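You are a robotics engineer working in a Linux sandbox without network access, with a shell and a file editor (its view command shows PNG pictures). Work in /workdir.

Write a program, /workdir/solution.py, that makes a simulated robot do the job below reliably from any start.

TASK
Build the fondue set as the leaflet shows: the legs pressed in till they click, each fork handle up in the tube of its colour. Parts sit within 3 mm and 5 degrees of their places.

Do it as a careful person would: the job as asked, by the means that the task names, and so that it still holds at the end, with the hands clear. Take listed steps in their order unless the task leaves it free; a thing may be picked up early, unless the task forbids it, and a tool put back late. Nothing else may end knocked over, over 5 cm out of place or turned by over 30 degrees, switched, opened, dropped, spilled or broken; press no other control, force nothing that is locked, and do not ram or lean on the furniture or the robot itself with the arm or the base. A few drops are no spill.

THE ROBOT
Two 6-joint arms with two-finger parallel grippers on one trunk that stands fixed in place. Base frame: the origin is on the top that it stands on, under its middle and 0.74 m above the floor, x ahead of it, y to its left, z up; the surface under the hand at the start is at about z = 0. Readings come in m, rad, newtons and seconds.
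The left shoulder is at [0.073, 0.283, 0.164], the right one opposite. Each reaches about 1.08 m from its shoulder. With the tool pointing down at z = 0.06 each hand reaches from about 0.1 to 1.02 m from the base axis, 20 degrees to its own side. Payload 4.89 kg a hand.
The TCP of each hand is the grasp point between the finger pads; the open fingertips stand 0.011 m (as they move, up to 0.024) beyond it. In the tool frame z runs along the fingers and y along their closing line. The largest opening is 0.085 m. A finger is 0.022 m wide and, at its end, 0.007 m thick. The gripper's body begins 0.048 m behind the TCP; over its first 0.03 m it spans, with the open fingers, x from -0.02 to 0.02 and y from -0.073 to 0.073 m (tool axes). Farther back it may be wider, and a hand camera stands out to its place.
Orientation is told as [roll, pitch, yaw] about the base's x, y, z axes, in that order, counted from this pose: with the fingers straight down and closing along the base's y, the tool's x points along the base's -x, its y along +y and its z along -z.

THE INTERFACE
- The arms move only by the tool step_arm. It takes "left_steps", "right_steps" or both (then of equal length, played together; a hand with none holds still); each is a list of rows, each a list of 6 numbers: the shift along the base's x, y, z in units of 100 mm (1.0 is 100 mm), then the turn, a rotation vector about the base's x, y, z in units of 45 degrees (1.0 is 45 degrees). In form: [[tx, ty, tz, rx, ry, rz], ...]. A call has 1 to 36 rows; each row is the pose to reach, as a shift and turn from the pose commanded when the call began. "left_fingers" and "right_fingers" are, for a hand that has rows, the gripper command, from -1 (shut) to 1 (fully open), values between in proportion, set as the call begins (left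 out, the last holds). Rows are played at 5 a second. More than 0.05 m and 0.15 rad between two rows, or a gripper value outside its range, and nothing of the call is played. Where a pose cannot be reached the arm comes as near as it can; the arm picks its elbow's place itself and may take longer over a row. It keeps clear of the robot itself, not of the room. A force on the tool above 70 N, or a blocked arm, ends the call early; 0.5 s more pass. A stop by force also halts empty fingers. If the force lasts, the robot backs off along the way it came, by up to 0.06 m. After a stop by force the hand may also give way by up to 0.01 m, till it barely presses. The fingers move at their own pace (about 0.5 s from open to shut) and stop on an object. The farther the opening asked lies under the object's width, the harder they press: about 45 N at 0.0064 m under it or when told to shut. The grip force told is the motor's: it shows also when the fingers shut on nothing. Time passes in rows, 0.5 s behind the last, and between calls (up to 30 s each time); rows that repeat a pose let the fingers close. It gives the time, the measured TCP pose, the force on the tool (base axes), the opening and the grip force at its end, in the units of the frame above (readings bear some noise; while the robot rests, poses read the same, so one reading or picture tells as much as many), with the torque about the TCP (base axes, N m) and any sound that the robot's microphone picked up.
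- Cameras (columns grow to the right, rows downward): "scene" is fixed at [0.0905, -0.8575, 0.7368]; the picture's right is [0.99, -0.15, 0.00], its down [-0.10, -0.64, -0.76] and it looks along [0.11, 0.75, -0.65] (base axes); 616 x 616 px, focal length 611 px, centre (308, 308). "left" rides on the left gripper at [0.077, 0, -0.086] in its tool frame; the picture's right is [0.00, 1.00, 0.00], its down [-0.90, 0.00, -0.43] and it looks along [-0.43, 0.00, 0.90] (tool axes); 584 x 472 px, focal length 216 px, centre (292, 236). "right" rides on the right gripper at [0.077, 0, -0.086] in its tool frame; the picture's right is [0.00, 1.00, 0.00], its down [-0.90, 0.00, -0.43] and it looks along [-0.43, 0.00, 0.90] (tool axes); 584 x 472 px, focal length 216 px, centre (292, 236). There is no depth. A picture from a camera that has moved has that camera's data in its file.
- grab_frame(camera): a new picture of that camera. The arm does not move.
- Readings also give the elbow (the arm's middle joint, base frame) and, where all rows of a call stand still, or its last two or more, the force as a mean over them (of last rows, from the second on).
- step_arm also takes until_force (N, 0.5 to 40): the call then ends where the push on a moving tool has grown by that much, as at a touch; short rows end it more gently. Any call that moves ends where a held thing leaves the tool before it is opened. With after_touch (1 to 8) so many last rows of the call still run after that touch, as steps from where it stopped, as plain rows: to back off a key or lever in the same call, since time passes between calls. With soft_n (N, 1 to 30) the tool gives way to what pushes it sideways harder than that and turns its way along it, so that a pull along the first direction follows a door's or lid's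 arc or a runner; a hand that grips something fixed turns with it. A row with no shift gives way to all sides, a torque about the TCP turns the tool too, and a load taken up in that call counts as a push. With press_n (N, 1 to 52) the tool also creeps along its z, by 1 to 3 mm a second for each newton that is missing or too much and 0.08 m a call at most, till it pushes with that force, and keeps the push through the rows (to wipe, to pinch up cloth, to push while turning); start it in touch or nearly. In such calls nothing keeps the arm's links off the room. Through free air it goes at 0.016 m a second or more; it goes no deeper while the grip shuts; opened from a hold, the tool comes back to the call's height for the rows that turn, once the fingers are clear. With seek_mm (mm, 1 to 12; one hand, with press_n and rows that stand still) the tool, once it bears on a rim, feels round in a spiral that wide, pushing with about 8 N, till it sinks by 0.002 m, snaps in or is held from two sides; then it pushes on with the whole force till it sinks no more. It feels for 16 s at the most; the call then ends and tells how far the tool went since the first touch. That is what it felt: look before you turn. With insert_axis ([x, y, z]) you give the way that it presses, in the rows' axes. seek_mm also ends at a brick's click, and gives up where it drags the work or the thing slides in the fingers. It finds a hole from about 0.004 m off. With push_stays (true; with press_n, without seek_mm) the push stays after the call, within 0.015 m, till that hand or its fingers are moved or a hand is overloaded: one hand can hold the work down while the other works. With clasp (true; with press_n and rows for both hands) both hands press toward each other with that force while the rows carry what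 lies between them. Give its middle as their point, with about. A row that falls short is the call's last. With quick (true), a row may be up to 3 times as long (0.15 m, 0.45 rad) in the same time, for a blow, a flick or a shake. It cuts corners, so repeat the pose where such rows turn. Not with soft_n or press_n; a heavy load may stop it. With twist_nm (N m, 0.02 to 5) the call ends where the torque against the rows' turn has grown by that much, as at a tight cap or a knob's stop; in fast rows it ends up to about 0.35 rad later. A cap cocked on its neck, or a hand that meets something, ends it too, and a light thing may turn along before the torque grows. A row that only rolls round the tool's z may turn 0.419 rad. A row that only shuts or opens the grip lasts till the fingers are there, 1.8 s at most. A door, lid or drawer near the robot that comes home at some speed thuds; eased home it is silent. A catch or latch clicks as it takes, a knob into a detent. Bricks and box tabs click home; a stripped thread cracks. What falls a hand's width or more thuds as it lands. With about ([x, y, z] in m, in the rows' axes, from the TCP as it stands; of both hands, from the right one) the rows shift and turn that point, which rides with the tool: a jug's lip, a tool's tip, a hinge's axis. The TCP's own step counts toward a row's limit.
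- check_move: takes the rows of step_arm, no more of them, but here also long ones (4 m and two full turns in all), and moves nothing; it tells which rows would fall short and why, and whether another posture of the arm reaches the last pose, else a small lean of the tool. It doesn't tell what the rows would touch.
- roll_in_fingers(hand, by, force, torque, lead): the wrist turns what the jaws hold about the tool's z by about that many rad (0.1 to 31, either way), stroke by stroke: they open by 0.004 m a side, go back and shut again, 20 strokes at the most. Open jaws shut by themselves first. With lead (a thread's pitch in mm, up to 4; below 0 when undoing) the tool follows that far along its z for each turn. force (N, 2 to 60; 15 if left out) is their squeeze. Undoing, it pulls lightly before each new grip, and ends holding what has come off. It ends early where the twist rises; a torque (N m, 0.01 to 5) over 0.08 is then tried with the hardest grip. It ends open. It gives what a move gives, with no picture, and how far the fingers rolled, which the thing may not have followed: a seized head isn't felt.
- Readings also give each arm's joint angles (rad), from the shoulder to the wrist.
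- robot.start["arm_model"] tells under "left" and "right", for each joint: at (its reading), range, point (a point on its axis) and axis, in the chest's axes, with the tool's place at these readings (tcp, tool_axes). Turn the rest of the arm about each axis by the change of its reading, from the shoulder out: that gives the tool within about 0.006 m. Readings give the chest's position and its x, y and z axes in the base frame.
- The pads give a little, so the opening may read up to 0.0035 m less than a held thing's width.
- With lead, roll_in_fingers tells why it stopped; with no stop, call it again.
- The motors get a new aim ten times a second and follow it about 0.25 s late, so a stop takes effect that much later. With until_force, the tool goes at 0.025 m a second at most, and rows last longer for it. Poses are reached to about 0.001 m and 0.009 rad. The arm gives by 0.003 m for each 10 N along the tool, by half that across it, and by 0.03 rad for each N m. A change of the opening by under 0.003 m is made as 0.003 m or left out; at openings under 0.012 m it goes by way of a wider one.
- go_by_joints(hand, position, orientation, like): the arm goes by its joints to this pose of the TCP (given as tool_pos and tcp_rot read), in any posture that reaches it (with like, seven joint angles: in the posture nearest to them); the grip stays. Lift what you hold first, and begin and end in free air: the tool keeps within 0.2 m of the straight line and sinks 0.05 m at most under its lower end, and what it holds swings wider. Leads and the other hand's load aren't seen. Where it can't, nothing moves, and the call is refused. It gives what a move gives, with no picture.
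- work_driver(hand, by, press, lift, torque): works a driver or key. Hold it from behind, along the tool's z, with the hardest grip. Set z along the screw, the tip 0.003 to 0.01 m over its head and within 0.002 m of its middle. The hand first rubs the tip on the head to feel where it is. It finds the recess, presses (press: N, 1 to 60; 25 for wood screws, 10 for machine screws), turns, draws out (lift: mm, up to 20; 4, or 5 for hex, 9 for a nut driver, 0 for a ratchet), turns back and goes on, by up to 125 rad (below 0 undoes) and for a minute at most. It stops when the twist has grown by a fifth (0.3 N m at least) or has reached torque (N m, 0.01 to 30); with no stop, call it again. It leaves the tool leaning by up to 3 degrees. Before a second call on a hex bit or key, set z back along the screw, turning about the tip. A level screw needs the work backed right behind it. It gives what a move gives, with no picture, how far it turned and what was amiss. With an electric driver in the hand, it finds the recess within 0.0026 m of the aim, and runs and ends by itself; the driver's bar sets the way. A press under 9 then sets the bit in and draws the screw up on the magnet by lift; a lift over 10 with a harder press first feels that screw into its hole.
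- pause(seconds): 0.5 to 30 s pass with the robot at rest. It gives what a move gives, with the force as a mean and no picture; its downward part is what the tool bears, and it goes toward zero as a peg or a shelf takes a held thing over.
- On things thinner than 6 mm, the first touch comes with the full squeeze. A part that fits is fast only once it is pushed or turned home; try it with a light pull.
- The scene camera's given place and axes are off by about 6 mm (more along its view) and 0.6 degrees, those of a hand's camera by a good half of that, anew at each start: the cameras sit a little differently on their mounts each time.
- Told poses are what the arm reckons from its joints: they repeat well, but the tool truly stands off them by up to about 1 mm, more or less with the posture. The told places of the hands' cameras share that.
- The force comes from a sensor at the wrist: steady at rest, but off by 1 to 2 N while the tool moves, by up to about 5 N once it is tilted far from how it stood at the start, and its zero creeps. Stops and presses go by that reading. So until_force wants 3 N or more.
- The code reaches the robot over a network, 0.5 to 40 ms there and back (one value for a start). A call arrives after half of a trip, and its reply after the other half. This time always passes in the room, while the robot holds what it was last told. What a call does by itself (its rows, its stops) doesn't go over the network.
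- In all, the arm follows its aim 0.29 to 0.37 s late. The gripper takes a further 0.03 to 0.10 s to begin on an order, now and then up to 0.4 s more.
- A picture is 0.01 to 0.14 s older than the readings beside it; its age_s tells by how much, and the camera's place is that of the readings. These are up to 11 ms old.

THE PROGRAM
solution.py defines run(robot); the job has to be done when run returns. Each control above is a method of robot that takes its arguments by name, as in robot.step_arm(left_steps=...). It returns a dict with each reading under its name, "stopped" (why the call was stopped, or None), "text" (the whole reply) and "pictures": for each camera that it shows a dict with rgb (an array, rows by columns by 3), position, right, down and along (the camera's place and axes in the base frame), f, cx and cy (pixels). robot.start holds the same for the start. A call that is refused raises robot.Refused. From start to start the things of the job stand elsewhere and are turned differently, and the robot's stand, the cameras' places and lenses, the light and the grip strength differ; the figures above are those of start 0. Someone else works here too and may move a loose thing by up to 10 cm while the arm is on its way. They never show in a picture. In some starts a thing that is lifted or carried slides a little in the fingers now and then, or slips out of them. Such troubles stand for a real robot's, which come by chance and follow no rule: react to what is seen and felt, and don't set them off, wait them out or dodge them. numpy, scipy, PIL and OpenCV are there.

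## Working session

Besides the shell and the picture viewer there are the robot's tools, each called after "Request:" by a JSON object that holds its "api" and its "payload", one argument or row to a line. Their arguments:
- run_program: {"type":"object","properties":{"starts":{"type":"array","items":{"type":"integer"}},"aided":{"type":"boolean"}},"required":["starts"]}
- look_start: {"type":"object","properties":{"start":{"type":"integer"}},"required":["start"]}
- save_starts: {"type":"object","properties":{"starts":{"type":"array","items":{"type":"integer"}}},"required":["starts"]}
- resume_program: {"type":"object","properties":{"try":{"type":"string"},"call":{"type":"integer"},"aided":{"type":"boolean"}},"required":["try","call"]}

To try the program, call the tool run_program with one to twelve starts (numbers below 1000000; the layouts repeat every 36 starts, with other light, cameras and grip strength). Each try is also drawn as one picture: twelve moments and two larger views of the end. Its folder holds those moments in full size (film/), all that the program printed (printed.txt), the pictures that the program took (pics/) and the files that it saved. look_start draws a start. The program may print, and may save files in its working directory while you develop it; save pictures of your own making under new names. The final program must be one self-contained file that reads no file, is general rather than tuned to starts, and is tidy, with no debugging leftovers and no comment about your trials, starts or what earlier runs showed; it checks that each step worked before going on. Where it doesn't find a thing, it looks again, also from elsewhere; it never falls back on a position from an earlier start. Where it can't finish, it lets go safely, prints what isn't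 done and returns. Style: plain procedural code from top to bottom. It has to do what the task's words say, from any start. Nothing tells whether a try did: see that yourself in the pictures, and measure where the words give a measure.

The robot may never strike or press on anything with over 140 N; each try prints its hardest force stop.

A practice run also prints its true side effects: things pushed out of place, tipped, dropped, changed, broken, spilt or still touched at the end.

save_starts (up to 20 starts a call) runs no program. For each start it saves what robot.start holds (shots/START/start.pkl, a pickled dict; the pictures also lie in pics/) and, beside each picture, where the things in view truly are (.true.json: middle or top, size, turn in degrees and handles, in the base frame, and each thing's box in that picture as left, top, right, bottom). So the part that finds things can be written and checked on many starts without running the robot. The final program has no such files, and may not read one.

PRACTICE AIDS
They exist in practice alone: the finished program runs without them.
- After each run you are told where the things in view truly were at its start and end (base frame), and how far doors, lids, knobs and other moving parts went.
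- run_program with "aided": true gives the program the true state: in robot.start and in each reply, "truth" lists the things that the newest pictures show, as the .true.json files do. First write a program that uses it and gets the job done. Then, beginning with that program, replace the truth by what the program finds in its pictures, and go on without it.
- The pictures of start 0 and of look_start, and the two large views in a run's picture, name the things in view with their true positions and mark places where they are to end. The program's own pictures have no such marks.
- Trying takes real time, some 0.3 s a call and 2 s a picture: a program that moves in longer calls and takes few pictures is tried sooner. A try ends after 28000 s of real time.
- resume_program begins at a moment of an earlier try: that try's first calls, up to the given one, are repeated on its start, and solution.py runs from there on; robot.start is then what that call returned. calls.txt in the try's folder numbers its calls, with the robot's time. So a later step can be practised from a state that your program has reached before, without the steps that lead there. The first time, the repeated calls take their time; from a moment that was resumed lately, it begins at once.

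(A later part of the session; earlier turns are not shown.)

```bash
cd /workdir; cat dev/src/52_vision.py dev/src/54_find.py | head -c 29000
```

```text
# ---------------------------------------------------------------- pictures

def balanced(rgb):
    """The picture's colours, with the grey table as the white point."""
    rgb = rgb.astype(np.float32)
    pixels = rgb[:260:4, ::4].reshape(-1, 3)
    grey = pixels[(np.ptp(pixels, axis=1) < 0.3 * pixels.max(1)) & (pixels.max(1) > 60)]
    grey = grey if len(grey) > 50 else np.full((1, 3), 170.0)
    return rgb / np.median(grey[grey.sum(1) >= np.median(grey.sum(1))], 0).astype(np.float32)


def paint_maps(rgb):
    """How much of each paint every pixel shows."""
    tone = rgb.mean(2) / (rgb.mean(2) + 0.6)
    red, green, blue = np.moveaxis(rgb / (rgb.max(2, keepdims=True) + 0.35), 2, 0)
    a, b = red - (green + blue) / 2, (green - blue) * 0.866
    maps = [1.5 * tone, -1.5 * tone]
    for hue, spread in np.radians(list(HUES.values())):
        along, across = a * np.cos(hue) + b * np.sin(hue), b * np.cos(hue) - a * np.sin(hue)
        maps.append(np.maximum(along - abs(across) / np.tan(spread) - 0.04, 0))
    return np.array(maps, np.float32)


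def masked(view, shapes):
    """The view without what lies behind these convex shapes, each given by its corners."""
    limits = np.full_like(view["sight"], np.inf)
    for points in sorted((apply(inverse(camera_of(view)), corners) for corners in shapes), key=lambda points: -points[:, 2].mean()):
        if points[:, 2].min() > 0.005:
            pixels = points[:, :2] / points[:, 2:] * view["focal"] + view["centre"]
            cv2.fillConvexPoly(limits, cv2.convexHull(np.round(pixels).astype(np.int32)), points[:, 2].mean())
    return dict(view, sight=np.minimum(view["sight"], limits))


def robot_shapes(hand, tool, gap, postures):
    """The fingers, arms and trunk, as far as they may stand in this hand's picture."""
    tip, half = fingertip_reach(gap), gap / 2
    pad = [(0.012, half - 0.0003, tip + 0.001), (0.012, half + 0.008, tip + 0.001),
           (0.012, half - 0.0003, tip - 0.04), (0.012, half + 0.016, tip - 0.04)]
    links = [(0.015, half + 0.004, tip - 0.032), (0.015, half + 0.02, tip - 0.032), (0.02, 0.01, -0.06), (0.018, 0.05 + 0.3 * half, -0.06)]
    fingers = [apply(tool, [(k * x, sign * y, z) for x, y, z in corners for k in (-1, 1)]) for sign in (-1, 1) for corners in (pad, links)]
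    own = np.concatenate(arm_balls(skeleton(hand, postures[hand]), gap)[:2], 1)[0]
    around = unit(np.random.default_rng(0).normal(size=(60, 3)))
    feet = [base + around * [0.078, 0.078, 0.02] for base in state["base"].values()]
    balls = np.concatenate([own[1:], body_of(OTHER[hand], postures[OTHER[hand]])[1:], TRUNK])
    return fingers + feet + [ball[:3] + ball[3] * around for ball in balls]


def part_shape(name, pose):
    radius, height = SIZE[kind_of(name)]
    levels = [(0.003, 0.0), (radius, 0.115)] if name in FORKS else [(radius, 0.0)]
    return apply(pose, np.concatenate([circle(r + 0.0008, z, "any", 24)[:, :3] for r, z in levels + [(radius, height)]]))


def make_view(hand, picture, tool, gap, postures):
    pose, rgb = shift(*picture["position"]), balanced(picture["rgb"])
    pose[:3, :3] = Rotation.from_matrix(np.transpose([picture["right"], picture["down"], picture["along"]])).as_matrix()
    view = {"hand": hand, "told": pose, "focal": float(picture["f"]), "centre": np.float32([picture["cx"], picture["cy"]]) - 0.5,
            "maps": paint_maps(rgb), "colours": np.moveaxis(rgb, 2, 0).copy(), "sight": np.zeros(rgb.shape[:2], np.float32), "spots": {}}
    smooth = [cv2.GaussianBlur(layer, (0, 0), 0.8) for layer in view["maps"]]
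    slopes = np.array([[cv2.Sobel(layer, -1, k, 1 - k) / 8 for layer in smooth] for k in (1, 0)]).reshape(2, -1)
    view["slopes"] = slopes / np.sqrt((slopes ** 2).sum(0) + 0.025 ** 2)
    view["sight"][3:385, 3:-3] = np.inf
    return masked(view, robot_shapes(hand, tool, gap, postures))


def look(hand):
    reply = state["robot"].grab_frame(camera=hand)
    return make_view(hand, reply["pictures"][hand], tool_pose(hand), gap_of(hand), {side: posture_now(side) for side in HANDS})


def camera_of(view):
    return view["told"] @ state["mount"][view["hand"]]


def project(view, outline, pose, offsets=np.zeros((1, 3)), shear=1.0):
    """Where the outline lies in the picture when the part is at the pose, shifted by each offset (each piece by its shear).

    Gives the pieces' points and outward normals in the camera's frame and their pixels, each as an array of
    coordinates by offsets by pieces, then the pixels' numbers, and which pieces show.
    """
    to_camera = inverse(camera_of(view))
    placed = (to_camera @ pose).astype(np.float32)
    points, directions, first, second = ((placed[:3, :3] @ outline[:, k:k + 3].T)[:, None] for k in (0, 3, 6, 9))
    points = points + placed[:3, 3, None, None] + (to_camera[:3, :3] @ offsets.T).astype(np.float32)[:, :, None] * shear
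    normals = np.array([points[k - 2] * directions[k - 1] - points[k - 1] * directions[k - 2] for k in range(3)])
    normals /= np.sqrt((normals ** 2).sum(0) + 1e-12)
    points += outline[:, 12] * normals
    pixels = points[:2] * (view["focal"] / np.maximum(points[2], 0.001)) + view["centre"][:, None, None]
    height, width = view["sight"].shape
    numbers = np.clip(pixels[1] + 0.5, 0, height - 1).astype(np.int32) * width + np.clip(pixels[0] + 0.5, 0, width - 1).astype(np.int32)
    shown = (abs(points[2]) < view["sight"].take(numbers)) & ((first * points).sum(0) <= 0) & ((second * points).sum(0) <= 0)
    return points, normals, pixels, numbers, shown


def agreement(view, outline, pose, offsets=np.zeros((1, 3)), shear=1.0):
    """For each offset, how well the picture's edges run along the outline (1 at best), and how much of it shows."""
    paints = outline[:, 13].astype(np.int32)
    _, normals, _, numbers, shown = project(view, outline, pose, offsets, shear)
    slopes = view["slopes"].take(numbers + paints * view["sight"].size, axis=1)
    along = -(slopes * normals[:2]).sum(0) / np.sqrt((normals[:2] ** 2).sum(0) + 1e-12)
    values = np.where(paints == 0, 2 * along ** 2 - (slopes ** 2).sum(0), along * abs(along))
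    full = np.where(outline[:, 8] < 0, 0, np.where(outline[:, 9:12].any(1), 0.5, 1)).sum()
    return (values * shown).sum(1) / np.maximum(shown.sum(1), 0.5 * full), np.minimum(shown.sum(1) / full, 1)


def edge_errors(view, outline, pose, reach):
    """Finds the edge near each piece of the outline: its point, normal (per pixel), distance in pixels, strength and row."""
    points, normals, pixels, _, shown = project(view, outline, pose)
    points, normals, pixels, paints = points[:, shown].T, normals[:, shown].T, pixels[:, shown].T, outline[shown[0], 13]
    outward, steps = unit(normals[:, :2]), np.arange(-reach - 1.5, reach + 1.6, 0.25)
    colours = painted = 0.0
    for aside in (-0.7, 0.0, 0.7):
        x, y = np.moveaxis((pixels + aside * outward[:, ::-1] * [-1, 1])[:, None] + outward[:, None] * steps[:, None], -1, 0)
        painted = painted + map_coordinates(view["maps"], [paints[:, None] + 0 * steps, y, x], order=1, mode="nearest") / 3
        colours = colours + np.array([map_coordinates(layer, [y, x], order=1, mode="nearest") for layer in view["colours"]]) / 3
    steep = 4 * np.sqrt((gaussian_filter1d(colours, 2.0, axis=2, order=1) ** 2).mean(0))
    drops = np.where(paints[:, None] == 0, steep, -4 * gaussian_filter1d(painted, 3.0, axis=1, order=1))
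    peaks = (steep[:, 1:-1] >= steep[:, :-2]) & (steep[:, 1:-1] > steep[:, 2:]) & (abs(steps[1:-1]) <= reach)
    merit = peaks * (drops * steep * np.exp(-2 * (steps / reach) ** 2))[:, 1:-1]
    k, index = merit.argmax(1) + 1, np.arange(len(points))
    before, best, after = steep[index, k - 1], steep[index, k], steep[index, k + 1]
    errors = steps[k] + 0.125 * (before - after) / np.minimum(before - 2 * best + after, -1e-9)
    strengths = np.minimum(best / 0.12, 1) * np.minimum(drops[index, k] / 0.05, 1)
    good = (merit.max(1) > 0) & (strengths > 0.08)
    per_pixel = view["focal"] / points[:, 2] / np.linalg.norm(normals[:, :2], axis=1)
    return points[good], (normals * per_pixel[:, None])[good], errors[good], strengths[good], np.flatnonzero(shown[0])[good]


def as_seen(view, outline, pose):
    """The pieces of the outline that show clearly in the picture, moved onto the edges found there."""
    _, normals, errors, strengths, rows = edge_errors(view, outline, pose, 2)
    seen = outline[rows]
    seen[:, :3] += (normals * (errors / dot(normals, normals))[:, None]) @ (inverse(camera_of(view)) @ pose)[:3, :3]
    return seen[strengths > 0.3]


def fit(views, outline, pose, slack, pivot=None, reaches=(4, 3, 2, 1.5, 1.5), mount_slack=0.0):
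    """Moves the pose till the outline lies on the pictures' edges.

    slack is the likely size of the shifts and turns along the pivot's axes. With mount_slack the camera's
    seat on the hand is corrected too.
    """
    pivot, hand = pose if pivot is None else pivot, views[0]["hand"]
    slack, change = np.concatenate([slack, mount_slack * np.array([1, 1, 1, 3, 3, 3])]), np.zeros(12)
    start, mount = inverse(pivot) @ pose, state["mount"][hand]
    for reach in reaches:
        rows, errors, strengths = [], [], []
        for view in views:
            points, normals, error, strength, _ = edge_errors(view, outline, pose, reach)
            frame = inverse(pivot) @ camera_of(view)
            local = normals @ frame[:3, :3].T
            rows.append(np.hstack([local, np.cross(apply(frame, points) - change[:3], local), -normals, -np.cross(points, normals)]))
            errors.append(error)
            strengths.append(strength)
        rows, strengths = np.concatenate(rows), np.concatenate(strengths)
        rows, wanted, step = rows * slack, np.concatenate(errors) + rows @ change, change / np.maximum(slack, 1e-12)
        for width in (reach / 2, reach / 3, reach / 4):
            weights = strengths / (1 + ((wanted - rows @ step) / width) ** 2) / 0.6 ** 2
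            step = np.linalg.solve(rows.T * weights @ rows + np.eye(12), rows.T * weights @ wanted)
        change = step * slack
        pose, state["mount"][hand] = pivot @ small_pose(change[:6]) @ start, mount @ small_pose(change[6:])
    return pose


def search(view, outline, pose, low, high, step):
    """The level shifts of the pose, between two corners, that suit the picture best, as poses."""
    offsets = grid(low, high, step)
    outline = outline if lying(pose) else outline[outline[:, 8] >= 0]
    mixed = outline[np.random.default_rng(0).permutation(len(outline))]
    for count, keep in ((12, len(offsets) // 6 + 1000), (36, 1000), (len(mixed), 300)):
        scores = [agreement(view, mixed[:count], pose, chunk)[0] for chunk in np.array_split(offsets, len(offsets) // 2000 + 1)]
        offsets = offsets[np.argsort(-np.concatenate(scores))[:keep]]
    found = []
    while len(offsets) and len(found) < 5:
        found.append(shift(*offsets[0]) @ pose)
        offsets = offsets[np.linalg.norm(offsets - offsets[0], axis=1) > 0.02]
    return found


# ---------------------------------------------------------------- finding the things

TABLE = ((-0.06, -0.78), (0.62, 0.78))
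NEARBY = grid((-0.01, -0.01), (0.01, 0.01), 0.0025)
CLOSE_BY = grid((-0.001, -0.001), (0.001, 0.001), 0.001)
LEANS = np.radians(np.arange(-3, 3.1, 0.75))
PERIOD = {"board": 2 * np.pi, "ring": 2 * np.pi / 3, "pot": np.pi}
# How well an outline has to show, from afar and from close by; plain shapes are easily mistaken.
LEAST_RATING = {"board": 0.24, "cup": 0.42, "tin": 0.18, "crown": 0.24, "leg": 0.6, "ring": 0.45, "pot": 0.2, "fork": 0.36}
LEAST_SCORE = {"board": 0.17, "cup": 0.33, "tin": 0.27, "crown": 0.27, "leg": 0.45, "ring": 0.4, "pot": 0.24, "fork": 0.27}
GOOD_RATING = {kind: least + 0.08 for kind, least in LEAST_RATING.items()}


def plain_outline(name):
    """The outline that a part has however it is turned."""
    kind = kind_of(name)
    return {"ring": "round ring", "pot": "round pot", "leg": "racked leg", "fork": name.replace("fork", "handle")}.get(kind, kind)


def full_outline(name, pose, racked=False):
    prefix = "lying " if name in RODS + DRUMS and lying(pose) else "racked " if racked else ""
    return prefix + (name if name in FORKS else kind_of(name))


def variants_of(kind):
    """The turns and leans, about a standing thing's plain outline, that it may have."""
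    if kind == "fork":
        return [shift(z=0.16) @ turn("x", a) @ turn("y", b) @ shift(z=-0.16) for a in LEANS for b in LEANS]
    return [turn("z", yaw) for yaw in np.arange(-0.5, 0.5, 0.04 / PERIOD[kind]) * PERIOD[kind]] if kind in PERIOD else [np.eye(4)]


def rating(views, outline, pose, offsets=NEARBY, unseen=0.0):
    """How well the outline shows near the pose, over all the views; near views count more. With no view it is unseen."""
    scores, shares = np.array([(score.max(), share.mean()) for score, share in
                               (agreement(view, OUTLINES[outline], pose, offsets) for view in views)]).T
    distances = np.array([np.linalg.norm(view["told"][:3, 3] - pose[:3, 3]) for view in views])
    weights = (shares * 0.5 / np.maximum(distances, 0.3)) ** 2
    return (scores @ weights + 0.3 * unseen) / (weights.sum() + 0.3)


def distinct(found):
    """The finds, each a rating and a pose, with the best first and none of them twice."""
    kept = []
    for find in sorted(found, key=lambda find: -find[0]):
        if all(apart(find[1], other[1]) > 0.015 for other in kept):
            kept.append(find)
    return kept


def sightings(views, outline, origin, area=TABLE):
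    """The places on the table where the outline may be, posed like the origin, as (rating, pose, view), the likeliest first."""
    found, key = [], (outline, origin.tobytes())
    for view in views:
        if key not in view["spots"]:
            view["spots"][key] = search(view, OUTLINES[outline], origin, *area, 0.004)
        found += [(rating(views, outline, pose), pose, view) for pose in view["spots"][key]]
    return distinct(found)


def refine(name, views, outline, pose, reaches=(4, 3, 2, 1.5, 1.5)):
    """Fits a standing thing to the pictures."""
    kind = kind_of(name)
    lean = {"leg": 0.008, "fork": 0.02}.get(kind, 0.0)
    return fit(views, OUTLINES[outline], pose, [0.004, 0.004, 0, lean, lean, 0.04 * (kind in PERIOD)], reaches=reaches)


def refine_fallen(name, views, outline, pose, slack, reaches=(4, 3, 2, 1.5, 1.5)):
    """Fits a part to the pictures with its height and slope left free."""
    slacks = slack * np.array([1, 1, 1, 12, 12, 12 * (name in PERIOD)])
    return fit(views, OUTLINES[outline], pose, slacks, pose @ shift(z=BULK[kind_of(name)]), reaches)


def settle_fallen(name, views, pose):
    """The rating and pose of a fallen part that is roughly at this pose, whichever way round it lies."""
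    kind, bulk = kind_of(name), shift(z=BULK[kind_of(name)])
    flip = bulk @ turn("x", np.pi) @ inverse(bulk)
    pose = refine_fallen(name, views, plain_outline(name) if name in PERIOD else full_outline(name, pose), pose, 0.01, (8, 6, 5, 4, 3, 2))
    if name in DRUMS:
        pose = max(pose, pose @ flip, key=lambda pose: rating(views, name + " face", pose, CLOSE_BY, unseen=0.2))
    else:
        variants = [np.eye(4), flip] if name in RODS and lying(pose) else variants_of(kind)
        pose = max((pose @ variant for variant in variants), key=lambda pose: rating(views, full_outline(name, pose), pose, CLOSE_BY))
    pose = refine_fallen(name, views, full_outline(name, pose), pose, 0.004, (2, 2, 1.5))
    return rating(views, full_outline(name, pose), pose, CLOSE_BY) * is_possible(name, pose), pose


def find_board(views):
    """The board's rating and pose, starting from its collar and from each of its tubes."""
    known = state["where"].get("board")
    options = [] if known is None else [(rating([without_parts(view) for view in views], "board", known, unseen=GOOD_RATING["board"]), known)]
    if options and options[0][0] >= GOOD_RATING["board"]:
        return options[0]
    for outline, spot in [("collar", (0, 0))] + [(colour + " tube", spot) for colour, spot in TUBES.items()]:
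        for _, pose, view in sightings(views, outline, shift())[:2]:
            poses = [pose @ variant @ shift(-spot[0], -spot[1]) for variant in variants_of("board")]
            pose = max(poses, key=lambda pose: agreement(view, OUTLINES["board"], pose, NEARBY[::10] / 3)[0].max())
            clear = [without_parts(view, pose) for view in views]
            pose = refine("board", clear, "board", pose)
            options.append((rating(clear, "board", pose), pose))
    return max(options, key=lambda option: option[0])


def doubt(name, pose):
    """What is taken off a rating at a place where a close look has found nothing."""
    return 0.1 * sum(apart(pose, missed) < 0.03 for missed in state["missed"][name])


def find_part(name, views, taken):
    """The rating and pose of a loose part that is where it was, or stands clear of the blocks that are taken."""
    kind, known, racked = kind_of(name), state["where"].get(name), name in RODS

    def is_free(pose):
        return block_gaps(np.array([[*pose[:2, 3], 0, 0]]), taken) > 0.7 * SIZE[kind][0]

    options = [(0.0, None)]
    if known is not None and (name in state["fallen"] or is_free(known)):
        options = [(rating(views, full_outline(name, known, in_rack(name)), known, unseen=GOOD_RATING[kind]), known)]
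    if options[0][0] >= GOOD_RATING[kind]:
        return options[0]
    for score, pose, _ in sightings(views, plain_outline(name), shift(z=RACK_FLOOR * racked)):
        if len(options) < 4 and is_free(pose):
            pose = refine(name, views, plain_outline(name), pose, (3, 2, 2)) if not racked else pose
            if kind in PERIOD:
                pose = max((pose @ variant for variant in variants_of(kind)), key=lambda pose: rating(views, kind, pose, NEARBY))
            score = np.sqrt(max(score, 0) * max(rating(views, full_outline(name, pose, racked), pose), 0))
            options.append((score - doubt(name, pose), pose))
    return max(options, key=lambda option: option[0])


def is_possible(name, pose):
    """Whether a fallen part can be there: it isn't sunk in the table, and it isn't a tube or another rod."""
    where, kind = state["where"], kind_of(name)
    others = [block for rod in RODS if rod in where and rod != name for block in blocks_of(rod, where[rod])]
    foot, bulk, top = apply(pose, [[0, 0, 0], [0, 0, BULK[kind]], [0, 0, SIZE[kind][1]]])
    room = block_gaps(np.array([[*bulk, 0]]), blocks_of("board", where["board"]) + others)
    return min(foot[2], top[2]) > -0.012 and (name not in RODS or room > 0.003)


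def find_fallen(name, views):
    """Where a part that has slipped from the hand may be, even aslant on other things, as (rating, pose), the likeliest first."""
    kind, slip = kind_of(name), state["slipped"][kind_of(name)]
    radius, height = SIZE[kind]
    on_side = [flat_pose(0, 0, yaw, radius + 0.007) @ turn("y", np.pi / 2) @ shift(z=-BULK[kind]) for yaw in np.radians(np.arange(0, 180, 10))]
    if name in RODS:
        outline = (name if name in FORKS else kind) + " bar"
        searches = [(outline, origin, TABLE) for origin in on_side]
        searches += [(outline, flat_pose(*slip[:2, 3], yaw, 0.016) @ turn("y", lean), ((-0.14, -0.14), (0.14, 0.14)))
                     for lean, count in ((0, 1), (0.25, 6), (0.5, 12), (0.8, 16), (1.15, 20)) for yaw in np.arange(count) * 2 * np.pi / count]
    else:
        searches = [(plain_outline(name), shift(z=level), TABLE) for level in np.arange(0.0, 0.12, 0.02)]
    if name in DRUMS:
        searches += [("lying " + name, origin, TABLE) for origin in on_side[::2] + [shift(z=height + 0.007) @ turn("x", np.pi)]]

    def merit(score, pose):
        return score - doubt(name, pose) - 0.4 * max(apart(pose, slip) - 0.3, 0), pose

    found = [merit(score, pose) for wanted in searches for score, pose, _ in sightings(views, *wanted)]
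    options = []
    for _, pose in sorted(found, key=lambda sighting: -sighting[0]):
        if len(options) < 30 and is_possible(name, pose):
            options.append(merit(*settle_fallen(name, views, pose)))
    return distinct(options)


def set_board(pose):
    state["where"]["board"] = pose
    state["where"].update({name: pose @ on_board for name, on_board in state["aboard"].items()})


def forget(name):
    state["where"].pop(name, None)
    state["aboard"].pop(name, None)
    state["fallen"].discard(name)


def push_back_leaflet(blocks):
    """The leaflet stands behind everything that has been seen on the table."""
    far = max(x + abs(np.cos(yaw)) * length + abs(np.sin(yaw)) * width + rounding for x, _, yaw, length, width, rounding, _ in blocks)
    state["where"]["leaflet"] = shift(max(far, state["where"].get("leaflet", shift())[0, 3]))


def dropped_into_place(name, views):
    """Whether a rod that has slipped stands in its socket or tube after all."""
    if name not in RODS or name in state["where"] or kind_of(name) not in state["slipped"]:
        return False
    pose = target_of(name)
    return rating(views, full_outline(name, pose, name in LEGS), pose) - doubt(name, pose) > LEAST_RATING[kind_of(name)]


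def find_things(views):
    """Notes where the board and the loose parts are, and forgets those that are gone; gives those that aren't seen well."""
    where, doubtful = state["where"], []
    score, pose = find_board(views)
    if score >= LEAST_RATING["board"]:
        set_board(pose)
    if "board" not in where:
        return doubtful
    taken = blocks_of("board", where["board"])
    for name in sorted(PARTS, key=lambda name: name in LEGS and name not in where):
        if dropped_into_place(name, views):
            note_aboard(name, target_of(name))
        if name in state["aboard"]:
            continue
        score, pose = find_part(name, views, np.array(taken))
        # What has slipped may have landed any way up, a leg even on its foot, so a new place needs a closer look.
        landed = kind_of(name) in state["slipped"] and pose is not where.get(name)
        if landed or score < GOOD_RATING[kind_of(name)]:
            doubtful.append(name)
        found = score >= LEAST_RATING[kind_of(name)] and not (landed and name in LEGS)
        if not found or pose is not where.get(name):
            forget(name)
        if found and name not in state["fallen"]:
            if name in RODS and name not in where:
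                where[name + "'s rack"] = pose
            where[name] = pose
            taken += blocks_of(name, pose)
    push_back_leaflet(taken)
    return doubtful


def without_parts(view, board=None, load=None):
    """The view without the parts on the board and the carried one, for a clear look at the board."""
    board = state["where"]["board"] if board is None else board
    parts = [(name, board @ on_board) for name, on_board in state["aboard"].items()] + ([load] if load else [])
    return masked(view, [part_shape(name, pose) for name, pose in parts])


def score_of(view, outline, pose):
    return agreement(view, OUTLINES[outline], pose)[0][0]


def upright(pose, pivot=0.0):
    """The pose of a leaning part once it is set upright about the point of its axis at this height."""
    return flat_pose(*apply(pose, [0, 0, pivot])[:2], yaw_of(pose), pose[2, 3])


def in_rack(name):
    rack, pose = state["where"].get(name + "'s rack"), state["where"].get(name)
    if rack is None or pose is None or lying(pose):
        return False
    return np.linalg.norm(rack[:3, 3] - pose[:3, 3]) < 0.02


def stance(name, pose):
    """The pose in which a part is gripped: a fallen one as it lies, any other upright."""
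    if lying(pose) and not upside_down(pose):
        return pose @ turn("z", np.arctan2(-pose[2, 1], -pose[2, 0]))
    return pose if name in state["fallen"] else upright(pose, 0.018 * in_rack(name))


def locate(name, views, guess, span=0.014, any_turn=False):
    """The pose of a part that is near the guess, from close views, the nearest last; None if it isn't there."""
    kind, view, outline = kind_of(name), views[-1], full_outline(name, guess, in_rack(name))
    if name == "pot" and not any_turn:
        # From the grasp the handles are hardly in view, so the turn stays as it was seen from above.
        outline = "round pot"
    if name in RODS and name in state["aboard"]:
        return locate_top(name, view, guess)
    if name in state["fallen"]:
        pose = refine_fallen(name, views, outline, guess, 0.0005)
    elif name in RODS and len(views) > 1:
        pose = refine(name, views, outline, guess)
    else:
        views, pose = [view], search(view, OUTLINES[plain_outline(name)], upright(guess), (-span, -span), (span, span), 0.001)[0]
        if kind in PERIOD:
            pose = refine(name, views, plain_outline(name), pose)
        if any_turn or name in FORKS:
            pose = max((pose @ variant for variant in variants_of(kind)),
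                       key=lambda pose: agreement(view, OUTLINES[outline], pose, NEARBY[::10] / 10)[0].max())
        pose = refine(name, views, outline, pose)
    if name in RODS and lean_of(pose) < 0.015:
        # So slight a lean can't last: the rod stands flat on its foot.
        pose = fit(views, OUTLINES[outline], upright(pose, SIZE[kind][1] / 2), [0.002, 0.002, 0, 0, 0, 0], reaches=(4, 2, 1.5))
    return pose if score_of(view, outline, pose) > LEAST_SCORE[kind] else None


def locate_top(name, view, guess):
    """The pose of a leg or fork whose foot is held where the guess has it; None if its top isn't seen."""
    outline, guess, height = full_outline(name, guess, name in LEGS), upright(guess), SIZE[kind_of(name)][1]
    foot, tops = shift(*guess[:3, 3]), grid((-0.08, -0.08), (0.08, 0.08), 0.0025)
    tops = tops[np.linalg.norm(tops, axis=1) < 0.08]
    x, y, _ = tops[agreement(view, OUTLINES[outline], guess, height * tops, OUTLINES[outline][:, 2] / height)[0].argmax()]
    pose = foot @ small_pose([0, 0, 0, -y, x, 0]) @ inverse(foot) @ guess
    pose = fit([view], OUTLINES[outline], pose, [0.0001, 0.0001, 0, 0.01, 0.01, 0], foot, (2, 2, 1.5, 1.5))
    return pose if score_of(view, outline, pose) > LEAST_SCORE[kind_of(name)] else None


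def locate_board(view, load=None):
    """Corrects the board's pose from a close view; tells whether it was where it had been."""
    view, outline = without_parts(view, load=load), OUTLINES["board"]
    pose = search(view, outline, state["where"]["board"], (-0.006, -0.006), (0.006, 0.006), 0.001)[0]
    share = agreement(view, outline, pose)[1][0]
    pose = fit([view], outline, pose, [0.002, 0.002, 0, 0, 0, 0.006 if share > 0.4 else 0.001])
    if score_of(view, "board", pose) < LEAST_SCORE["board"] * min(1, 2 * share):
        return False
    set_board(pose)
    return True


def held_pose(name, view, tool, in_tool):
    """Where the part is in the fingers now; it may have slid or swung between the pads."""
    outline, before, by_rim = state["held outline"], tool @ in_tool, name in ("ring", "pot")
    score = agreement(view, outline, before)[0][0]
    if name in RODS and score > 0.2:
        # Seen nearly end on, a rod suits many poses, so it counts as slid only if it hardly shows where it was.
        return in_tool
    pivot = flat_pose(*tool[:2, 3], np.arctan2(-tool[0, 1], tool[1, 1]), tool[2, 3])
    slides = 0.00075 * np.stack(np.meshgrid(np.arange(-8, 9), [0], np.arange(-20, 5)), -1).reshape(-1, 3) @ pivot[:3, :3].T
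    options = []
    for swing in np.radians(np.arange(-5, 6)):
        pose = pivot @ turn("y", swing) @ inverse(pivot) @ before
        scores = agreement(view, outline, pose, slides)[0] - 12 * np.linalg.norm(slides, axis=1) - 2 * abs(swing)
        options.append((scores.max(), shift(*slides[scores.argmax()]) @ pose))
    slack = [0.002, 0.0003, 0.002, 0.03 if by_rim else 0.002, 0.012, 0.015 * by_rim]
    pose = max(options, key=lambda option: option[0])[1]
    pose = fit([view], outline, pose, slack, pivot, (2, 2, 1.5) if name in RODS else (4, 3, 2, 1.5))
    gain = agreement(view, outline, pose)[0][0] - score
    return inverse(tool) @ pose if gain > (0.2 if name in RODS else 0.06) else in_tool
```

```bash
cd /workdir; cat dev/src/60_grasp.py dev/src/70_survey.py
```

```text
# ---------------------------------------------------------------- choosing a grasp

# For each kind: the width between the pads, the opening on the way in, the height of the fingertips over the
# part's underside, the level distance of the grasp from its axis, and the lifts at pick-up and over its place.
GRIP = {"cup": (0.056, 0.070, 0.0115, 0.0, 0.08, 0.075), "tin": (0.047, 0.064, 0.023, 0.0, 0.08, 0.07),
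        "crown": (0.056, 0.070, 0.003, 0.0, 0.08, 0.06), "leg": (0.014, 0.034, 0.058, 0.0, 0.07, 0.06),
        "ring": (0.021, 0.040, 0.0015, 0.066, 0.10, 0.04), "pot": (0.005, 0.030, 0.040, 0.0648, 0.09, 0.06),
        "fork": (0.013, 0.042, 0.150, 0.0, 0.07, 0.09)}
TOUCHING = {"tin": ("cup",), "crown": ("tin", "cup"), "pot": ("ring",)}
TILTS = np.radians([0, 12, -12, 24, -24, 36, -36])
CAMERA_PLACE = np.array([0.077, 0.0, -0.086, 1.0])


def tool_on(kind, yaw, tilt):
    """The tool's pose in the frame of an upright part that it grips, heading this way and tilted about its closing line."""
    width, _, tips, offset = GRIP[kind][:4]
    height = tips + fingertip_reach(width) * np.cos(tilt)
    if kind not in ("leg", "fork", "pot"):
        height += 0.011 * abs(np.sin(tilt))
    return turn("z", yaw) @ shift(0, offset, height) @ turn("y", tilt) @ DOWNWARD


def grasps_on(kind):
    """All the grasps worth trying on an upright part, each with a cost."""
    grasps = []
    for tilt in TILTS:
        if abs(tilt) > 0.45 and kind in ("crown", "ring") or abs(tilt) > 0.3 and kind == "ring":
            continue
        # The pot's wall has 32 flats; gripped between two of them, it would turn as the pads close.
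        for yaw in np.radians(np.arange(0, 360, 11.25 if kind == "pot" else 15)):
            if kind == "pot" and abs(np.cos(yaw)) < 0.45:
                continue
            grasp = tool_on(kind, yaw, tilt)
            if kind in ("ring", "pot"):
                grasps.append((shift(*(-2 * grasp[:2, 3])) @ grasp, 6 * abs(tilt)))
            grasps.append((grasp, 6 * abs(tilt)))
    return grasps


def side_grasps(kind, stays_lying):
    """Grasps on a lying rod, with the lowest corners of the pads just under its axis, each with a cost.

    To stand the rod up, the tool comes in on a slant from the rod's top end.
    """
    corner, grasps = shift(0.011, 0, -fingertip_reach(GRIP[kind][0])), []
    for along in BULK[kind] + np.arange(-0.025, 0.036, 0.01):
        for angle in np.radians([90, 75] if stays_lying else np.arange(30, 63, 8)):
            grasp = shift(0.005, 0, along) @ turn("y", -angle) @ DOWNWARD @ corner
            cost = 3 * abs(angle - (1.6 if stays_lying else 0.8)) + 20 * abs(along - BULK[kind] - 0.015)
            if stays_lying:
                grasps.append((grasp @ turn("z", np.pi), cost + 1))
            if stays_lying or along > 0.045:
                grasps.append((grasp, cost))
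    return grasps


def tumbled_grasps(kind, pose, target):
    """Grasps on a drum that is on its side or upside down, each with a cost; slanting ones give it a quarter turn."""
    middle = np.pi / 4 if abs(lean_of(pose) - lean_of(target)) > 0.8 else 0.0 if upside_down(pose) else np.pi / 2
    near_tips = shift(z=0.008 - fingertip_reach(GRIP[kind][0]))
    grasps = [(shift(z=0.017 if middle == np.pi / 4 else 0.012) @ turn("y", -middle - change) @ DOWNWARD @ near_tips @ turn("z", roll), 3 * abs(change))
              for change in np.radians([0, 10, -10]) for roll in (0, np.pi)]
    if not upside_down(pose):
        return grasps
    return [(spin @ shift(z=SIZE[kind][1]) @ turn("x", np.pi) @ grasp, cost) for spin in same_looking(kind)[::2] for grasp, cost in grasps]


def same_looking(kind):
    """The turns about its axis that leave a part as it was."""
    count = {"ring": 3, "pot": 2}.get(kind, 24)
    return [turn("z", 2 * np.pi * k / count) for k in range(count)]


def pose_costs(hand, poses, lift, gap, load, touching):
    """How awkward it is to come down to each of these tool poses; infinite where it can't be done."""
    low, high = free_swing(hand)
    cost = np.zeros(len(poses))
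    for height in (0.0, lift):
        postures = postures_of(hand, raised(poses, height))
        room, among_things = clearance(hand, postures, gap, load, touching)
        cost += 40 * np.maximum(0.025 - room, 0) + 60 * np.maximum(0.012 - among_things, 0)
        cost += 0.1 * np.nan_to_num(postures[:, 5]) ** 2 / 2 + 4 * np.maximum(np.nan_to_num(postures[:, 1]) - 0.65, 0)
        cost += 10 * np.maximum(0.2 - np.nan_to_num(postures[:, 1]), 0)
        cost[(room < 0) | (among_things < 0) | ~((postures[:, 0] > low) & (postures[:, 0] < high))] = np.inf
    return cost


def best_release(hand, name, in_tool, target):
    """The tool poses that put a held part at the target, as (cost, pose), the best first."""
    kind = kind_of(name)
    poses = np.array([target @ alike @ inverse(in_tool) for alike in same_looking(kind)[:1 if name in RODS and lying(target) else None]])
    costs = pose_costs(hand, poses, GRIP[kind][5], GRIP[kind][1], (name, in_tool), TOUCHING.get(kind, ()) + (name,))
    return [(costs[k], poses[k]) for k in np.argsort(costs) if np.isfinite(costs[k])]


def view_costs(name, hand, tools):
    """Extra costs of tool poses at a part: for a hidden foot, a lean that the pads don't take out, and a grasp tried before."""
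    pose, costs = state["where"][name], 8 * abs(tools[:, 2, 1])
    if name not in state["fallen"]:
        sight = ball_row(tools[:, :3] @ CAMERA_PLACE, raised(pose, 0.035)[None, :3, 3], 14, 0.005)[:, :-3]
        costs += 2.0 * (block_gaps(sight, table_blocks((name,))) < 0) + 40 * abs(tools[:, :2, 0] @ pose[:2, 2])
    for tried_hand, tried in state["tried"][name]:
        near = np.exp(-np.linalg.norm(tools[:, :2, 3] - tried[:2, 3], axis=1) / 0.015) if lying(pose) else 1.0
        costs += 1.5 * near * np.maximum(tools[:, :3, 0] @ tried[:3, 0], 0) ** 2 * (1 + (hand == tried_hand))
    return costs


def opening_for(name):
    """The fingers' opening on the way in; beside a lying rod there may be little room."""
    return 0.022 if name in RODS and lying(state["where"][name]) else GRIP[kind_of(name)][1]


def choose_grasp(name, target):
    """The hand, the grasp (in the part's frame) and the trip with which the part can be taken to the target."""
    kind, where = kind_of(name), stance(name, state["where"][name])
    width, _, _, _, lift, over = GRIP[kind]
    if not lying(where):
        grasps = grasps_on(kind)
    else:
        grasps = side_grasps(kind, lying(target)) if name in RODS else tumbled_grasps(kind, where, target)
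    picks, shortlist, touching = np.array([where @ grasp for grasp, _ in grasps]), [], TOUCHING.get(kind, ()) + (name,)
    for hand in HANDS:
        costs = pose_costs(hand, picks, lift, opening_for(name), None, touching) + view_costs(name, hand, picks)
        costs += [extra + 5 * (hand not in state["calibrated"]) for _, extra in grasps]
        options, releases = [], {}
        for k in np.argsort(costs)[:np.isfinite(costs).sum()]:
            if len(options) > 8 and costs[k] > min(option[0] for option in options):
                break
            grasp = grasps[k][0]
            key = k if kind in ("ring", "pot") or lying(where) else round(grasp[2, 0], 3)
            if key not in releases:
                releases[key] = best_release(hand, name, inverse(grasp), target)
            options += [(costs[k] + cost, hand, grasp, pose) for cost, pose in releases[key][:1]]
        shortlist += sorted(options, key=lambda option: option[0])[:12:2]
    for _, hand, grasp, release in sorted(shortlist, key=lambda option: option[0]):
        pick = where @ grasp
        trip = plan_trip(hand, [([raised(pick, lift), pick], FULL_GAP, None),
                                ([raised(release, over), release], width, (name, inverse(grasp)))])
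        if trip is not None:
            return hand, grasp, trip
    return None


def resting_pose(kind, quarters):
    """How a part rests on the table when it is tipped over by this many quarter turns."""
    radius, height = SIZE[kind]
    return shift(z=radius if quarters == 1 else height / 2) @ turn("y", quarters * np.pi / 2) @ shift(z=-height / 2)


def has_way_on(name, spot):
    """Whether the part could be taken on from this spot: to its place or, if it has tumbled, a quarter turn nearer to upright."""
    origin, state["where"][name] = state["where"][name], spot
    righted = shift(*spot[:2, 3]) @ resting_pose(kind_of(name), int(upside_down(spot)))
    choice = choose_grasp(name, righted if name not in RODS and lying(spot) else target_of(name))
    state["where"][name] = origin
    return choice is not None


def choose_stopover(name):
    """A clear spot on the table from which an awkwardly placed part can go on, and the grasp to get it there."""
    kind, origin = kind_of(name), state["where"][name]
    quarters = lying(origin) * (1 + upside_down(origin))
    for rest in [1] if name in RODS else sorted({max(quarters - 1, 0), quarters}):
        spots = np.array([flat_pose(x, y, yaw) @ resting_pose(kind, rest)
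                          for x, y, _ in grid((0.18, -0.42), (0.46, 0.42), 0.07) for yaw in np.radians(np.arange(0, 360, 45))])
        rooms = block_gaps(balls_at(spots, balls_of(kind)), table_blocks((name,))[:-1])
        merits = np.minimum(rooms, 0.08) - 0.04 * np.linalg.norm(spots[:, :3, 3] - origin[:3, 3], axis=1) - 0.1 * abs(spots[:, 0, 3] - 0.32)
        merits += 0.02 * np.random.default_rng(len(state["tried"][name])).random(len(spots))
        for k in [k for k in np.argsort(-merits) if rooms[k] > 0.03][:30]:
            choice = choose_grasp(name, spots[k])
            if choice and has_way_on(name, spots[k]):
                return choice, spots[k]
    return None, None


# ---------------------------------------------------------------- looking round

def vantage(hand, swing, reach, height, sixth):
    """A tool pose to look from, raised as far as the things under it ask."""
    swing = np.clip(swing, *free_swing(hand, 0.15))
    postures = np.array([[swing, reach, height + rise, 0, np.pi / 2, sixth] for rise in np.arange(0, 0.25, 0.03)])
    return skeleton(hand, postures[np.argmax(clearance(hand, postures, FULL_GAP)[1] > 0.025)])["poses"]


def look_round(hand, swing, reach, heights):
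    """Up to three views from one spot, with the wrist turned between them."""
    views = []
    for sixth, height in zip(np.sign(posture_now(hand)[5] + 1e-9) * np.array([2.0, 0.0, -2.0]), heights):
        if travel(hand, vantage(hand, swing, reach, height, sixth), FULL_GAP):
            views.append(look(hand))
    return views


def look_closely(hand, spot, rise=0.0):
    """Views of a spot on the table from close by."""
    swing, reach = postures_of(hand, shift(*spot[:2]) @ DOWNWARD)[0, :2]
    return look_round(hand, swing, np.clip(reach, 0.24, 0.7), np.array([0.13, 0.2, 0.13]) + rise) if np.isfinite(swing) else []


def note_landed(name, pose):
    """Notes where a part has come to rest: upright on the table or in its rack, or else as fallen."""
    forget(name)
    rack, level = state["where"].get(name + "'s rack"), lean_of(pose) < 0.1
    if level and rack is not None and apart(rack, pose) < 0.008:
        pose = flat_pose(*pose[:2, 3], 0, RACK_FLOOR)
    elif level and name not in RODS and apply(pose, [0, 0, SIZE[name][1]])[2] < SIZE[name][1] + 0.004:
        pose = flat_pose(*pose[:2, 3], yaw_of(pose))
    else:
        state["fallen"].add(name)
    state["where"][name] = pose
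    push_back_leaflet(blocks_of(name, pose))


def trace_fallen(name, views):
    """Looks closely, where an arm can, at the places where a part that has slipped may lie, and notes it where it is found."""
    least = max(LEAST_RATING[kind_of(name)], 0.35)
    for score, guess in find_fallen(name, views)[:3]:
        if score < 0.6 * least:
            return
        spot, pose = apply(guess, [0, 0, BULK[kind_of(name)]]), guess
        for hand in sorted(HANDS, key=lambda hand: abs(np.linalg.norm(spot - state["base"][hand]) - 0.45)):
            close = look_closely(hand, spot)
            if len(close) > 1:
                score, pose = settle_fallen(name, close, guess)
                break
        if score > least:
            return note_landed(name, pose)
        state["missed"][name].append(guess)


def draw_back():
    """Raises both hands, with the arms drawn in."""
    for hand in HANDS:
        now = posture_now(hand)
        travel(hand, vantage(hand, np.clip(now[0], -0.8, 0.7), 0.3, 0.36, now[5]), FULL_GAP)


def survey(wanted):
    """Looks for the board and the loose parts, from more spots till the wanted ones are found."""
    views, state["lost"] = [], False
    draw_back()
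    for swing, reach, height in ((None, 0.3, 0.36), (0.0, 0.45, 0.33), (0.6, 0.28, 0.28), (-0.5, 0.28, 0.28)):
        for hand in HANDS:
            views += look_round(hand, posture_now(hand)[0] if swing is None else swing, reach, [height] * 3)
        for name in find_things(views) if views else []:
            if name in wanted and kind_of(name) in state["slipped"]:
                trace_fallen(name, views)
        if all(name in state["where"] for name in wanted):
            break


def calibrate(hand):
    """Learns how the camera sits on the hand, from views of the board; tells whether that worked."""
    board = state["where"]["board"]
    for rise in (0.0, 0.08):
        views = [without_parts(view) for view in look_closely(hand, board[:3, 3], rise)]
        if len(views) >= 2:
            pose = fit(views, OUTLINES["board"], board, [0.005, 0.005, 0, 0, 0, 0.03], reaches=(10, 8, 6, 4, 3, 2, 1.5, 1.5), mount_slack=0.003)
            if rating(views, "board", pose, np.zeros((1, 3))) > 0.4:
                set_board(pose)
                state["calibrated"].add(hand)
                return True
            state["mount"][hand] = np.eye(4)
    return False


def calibrate_hands():
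    """Calibrates the cameras that still need it, as far as the arms can swing over the board."""
    for hand in HANDS:
        low, high = free_swing(hand)
        in_reach = low - 0.3 < postures_of(hand, state["where"]["board"] @ DOWNWARD)[0, 0] < high + 0.3
        if hand not in state["calibrated"] and in_reach and not calibrate(hand):
            survey(PARTS)
            calibrate(hand)
```

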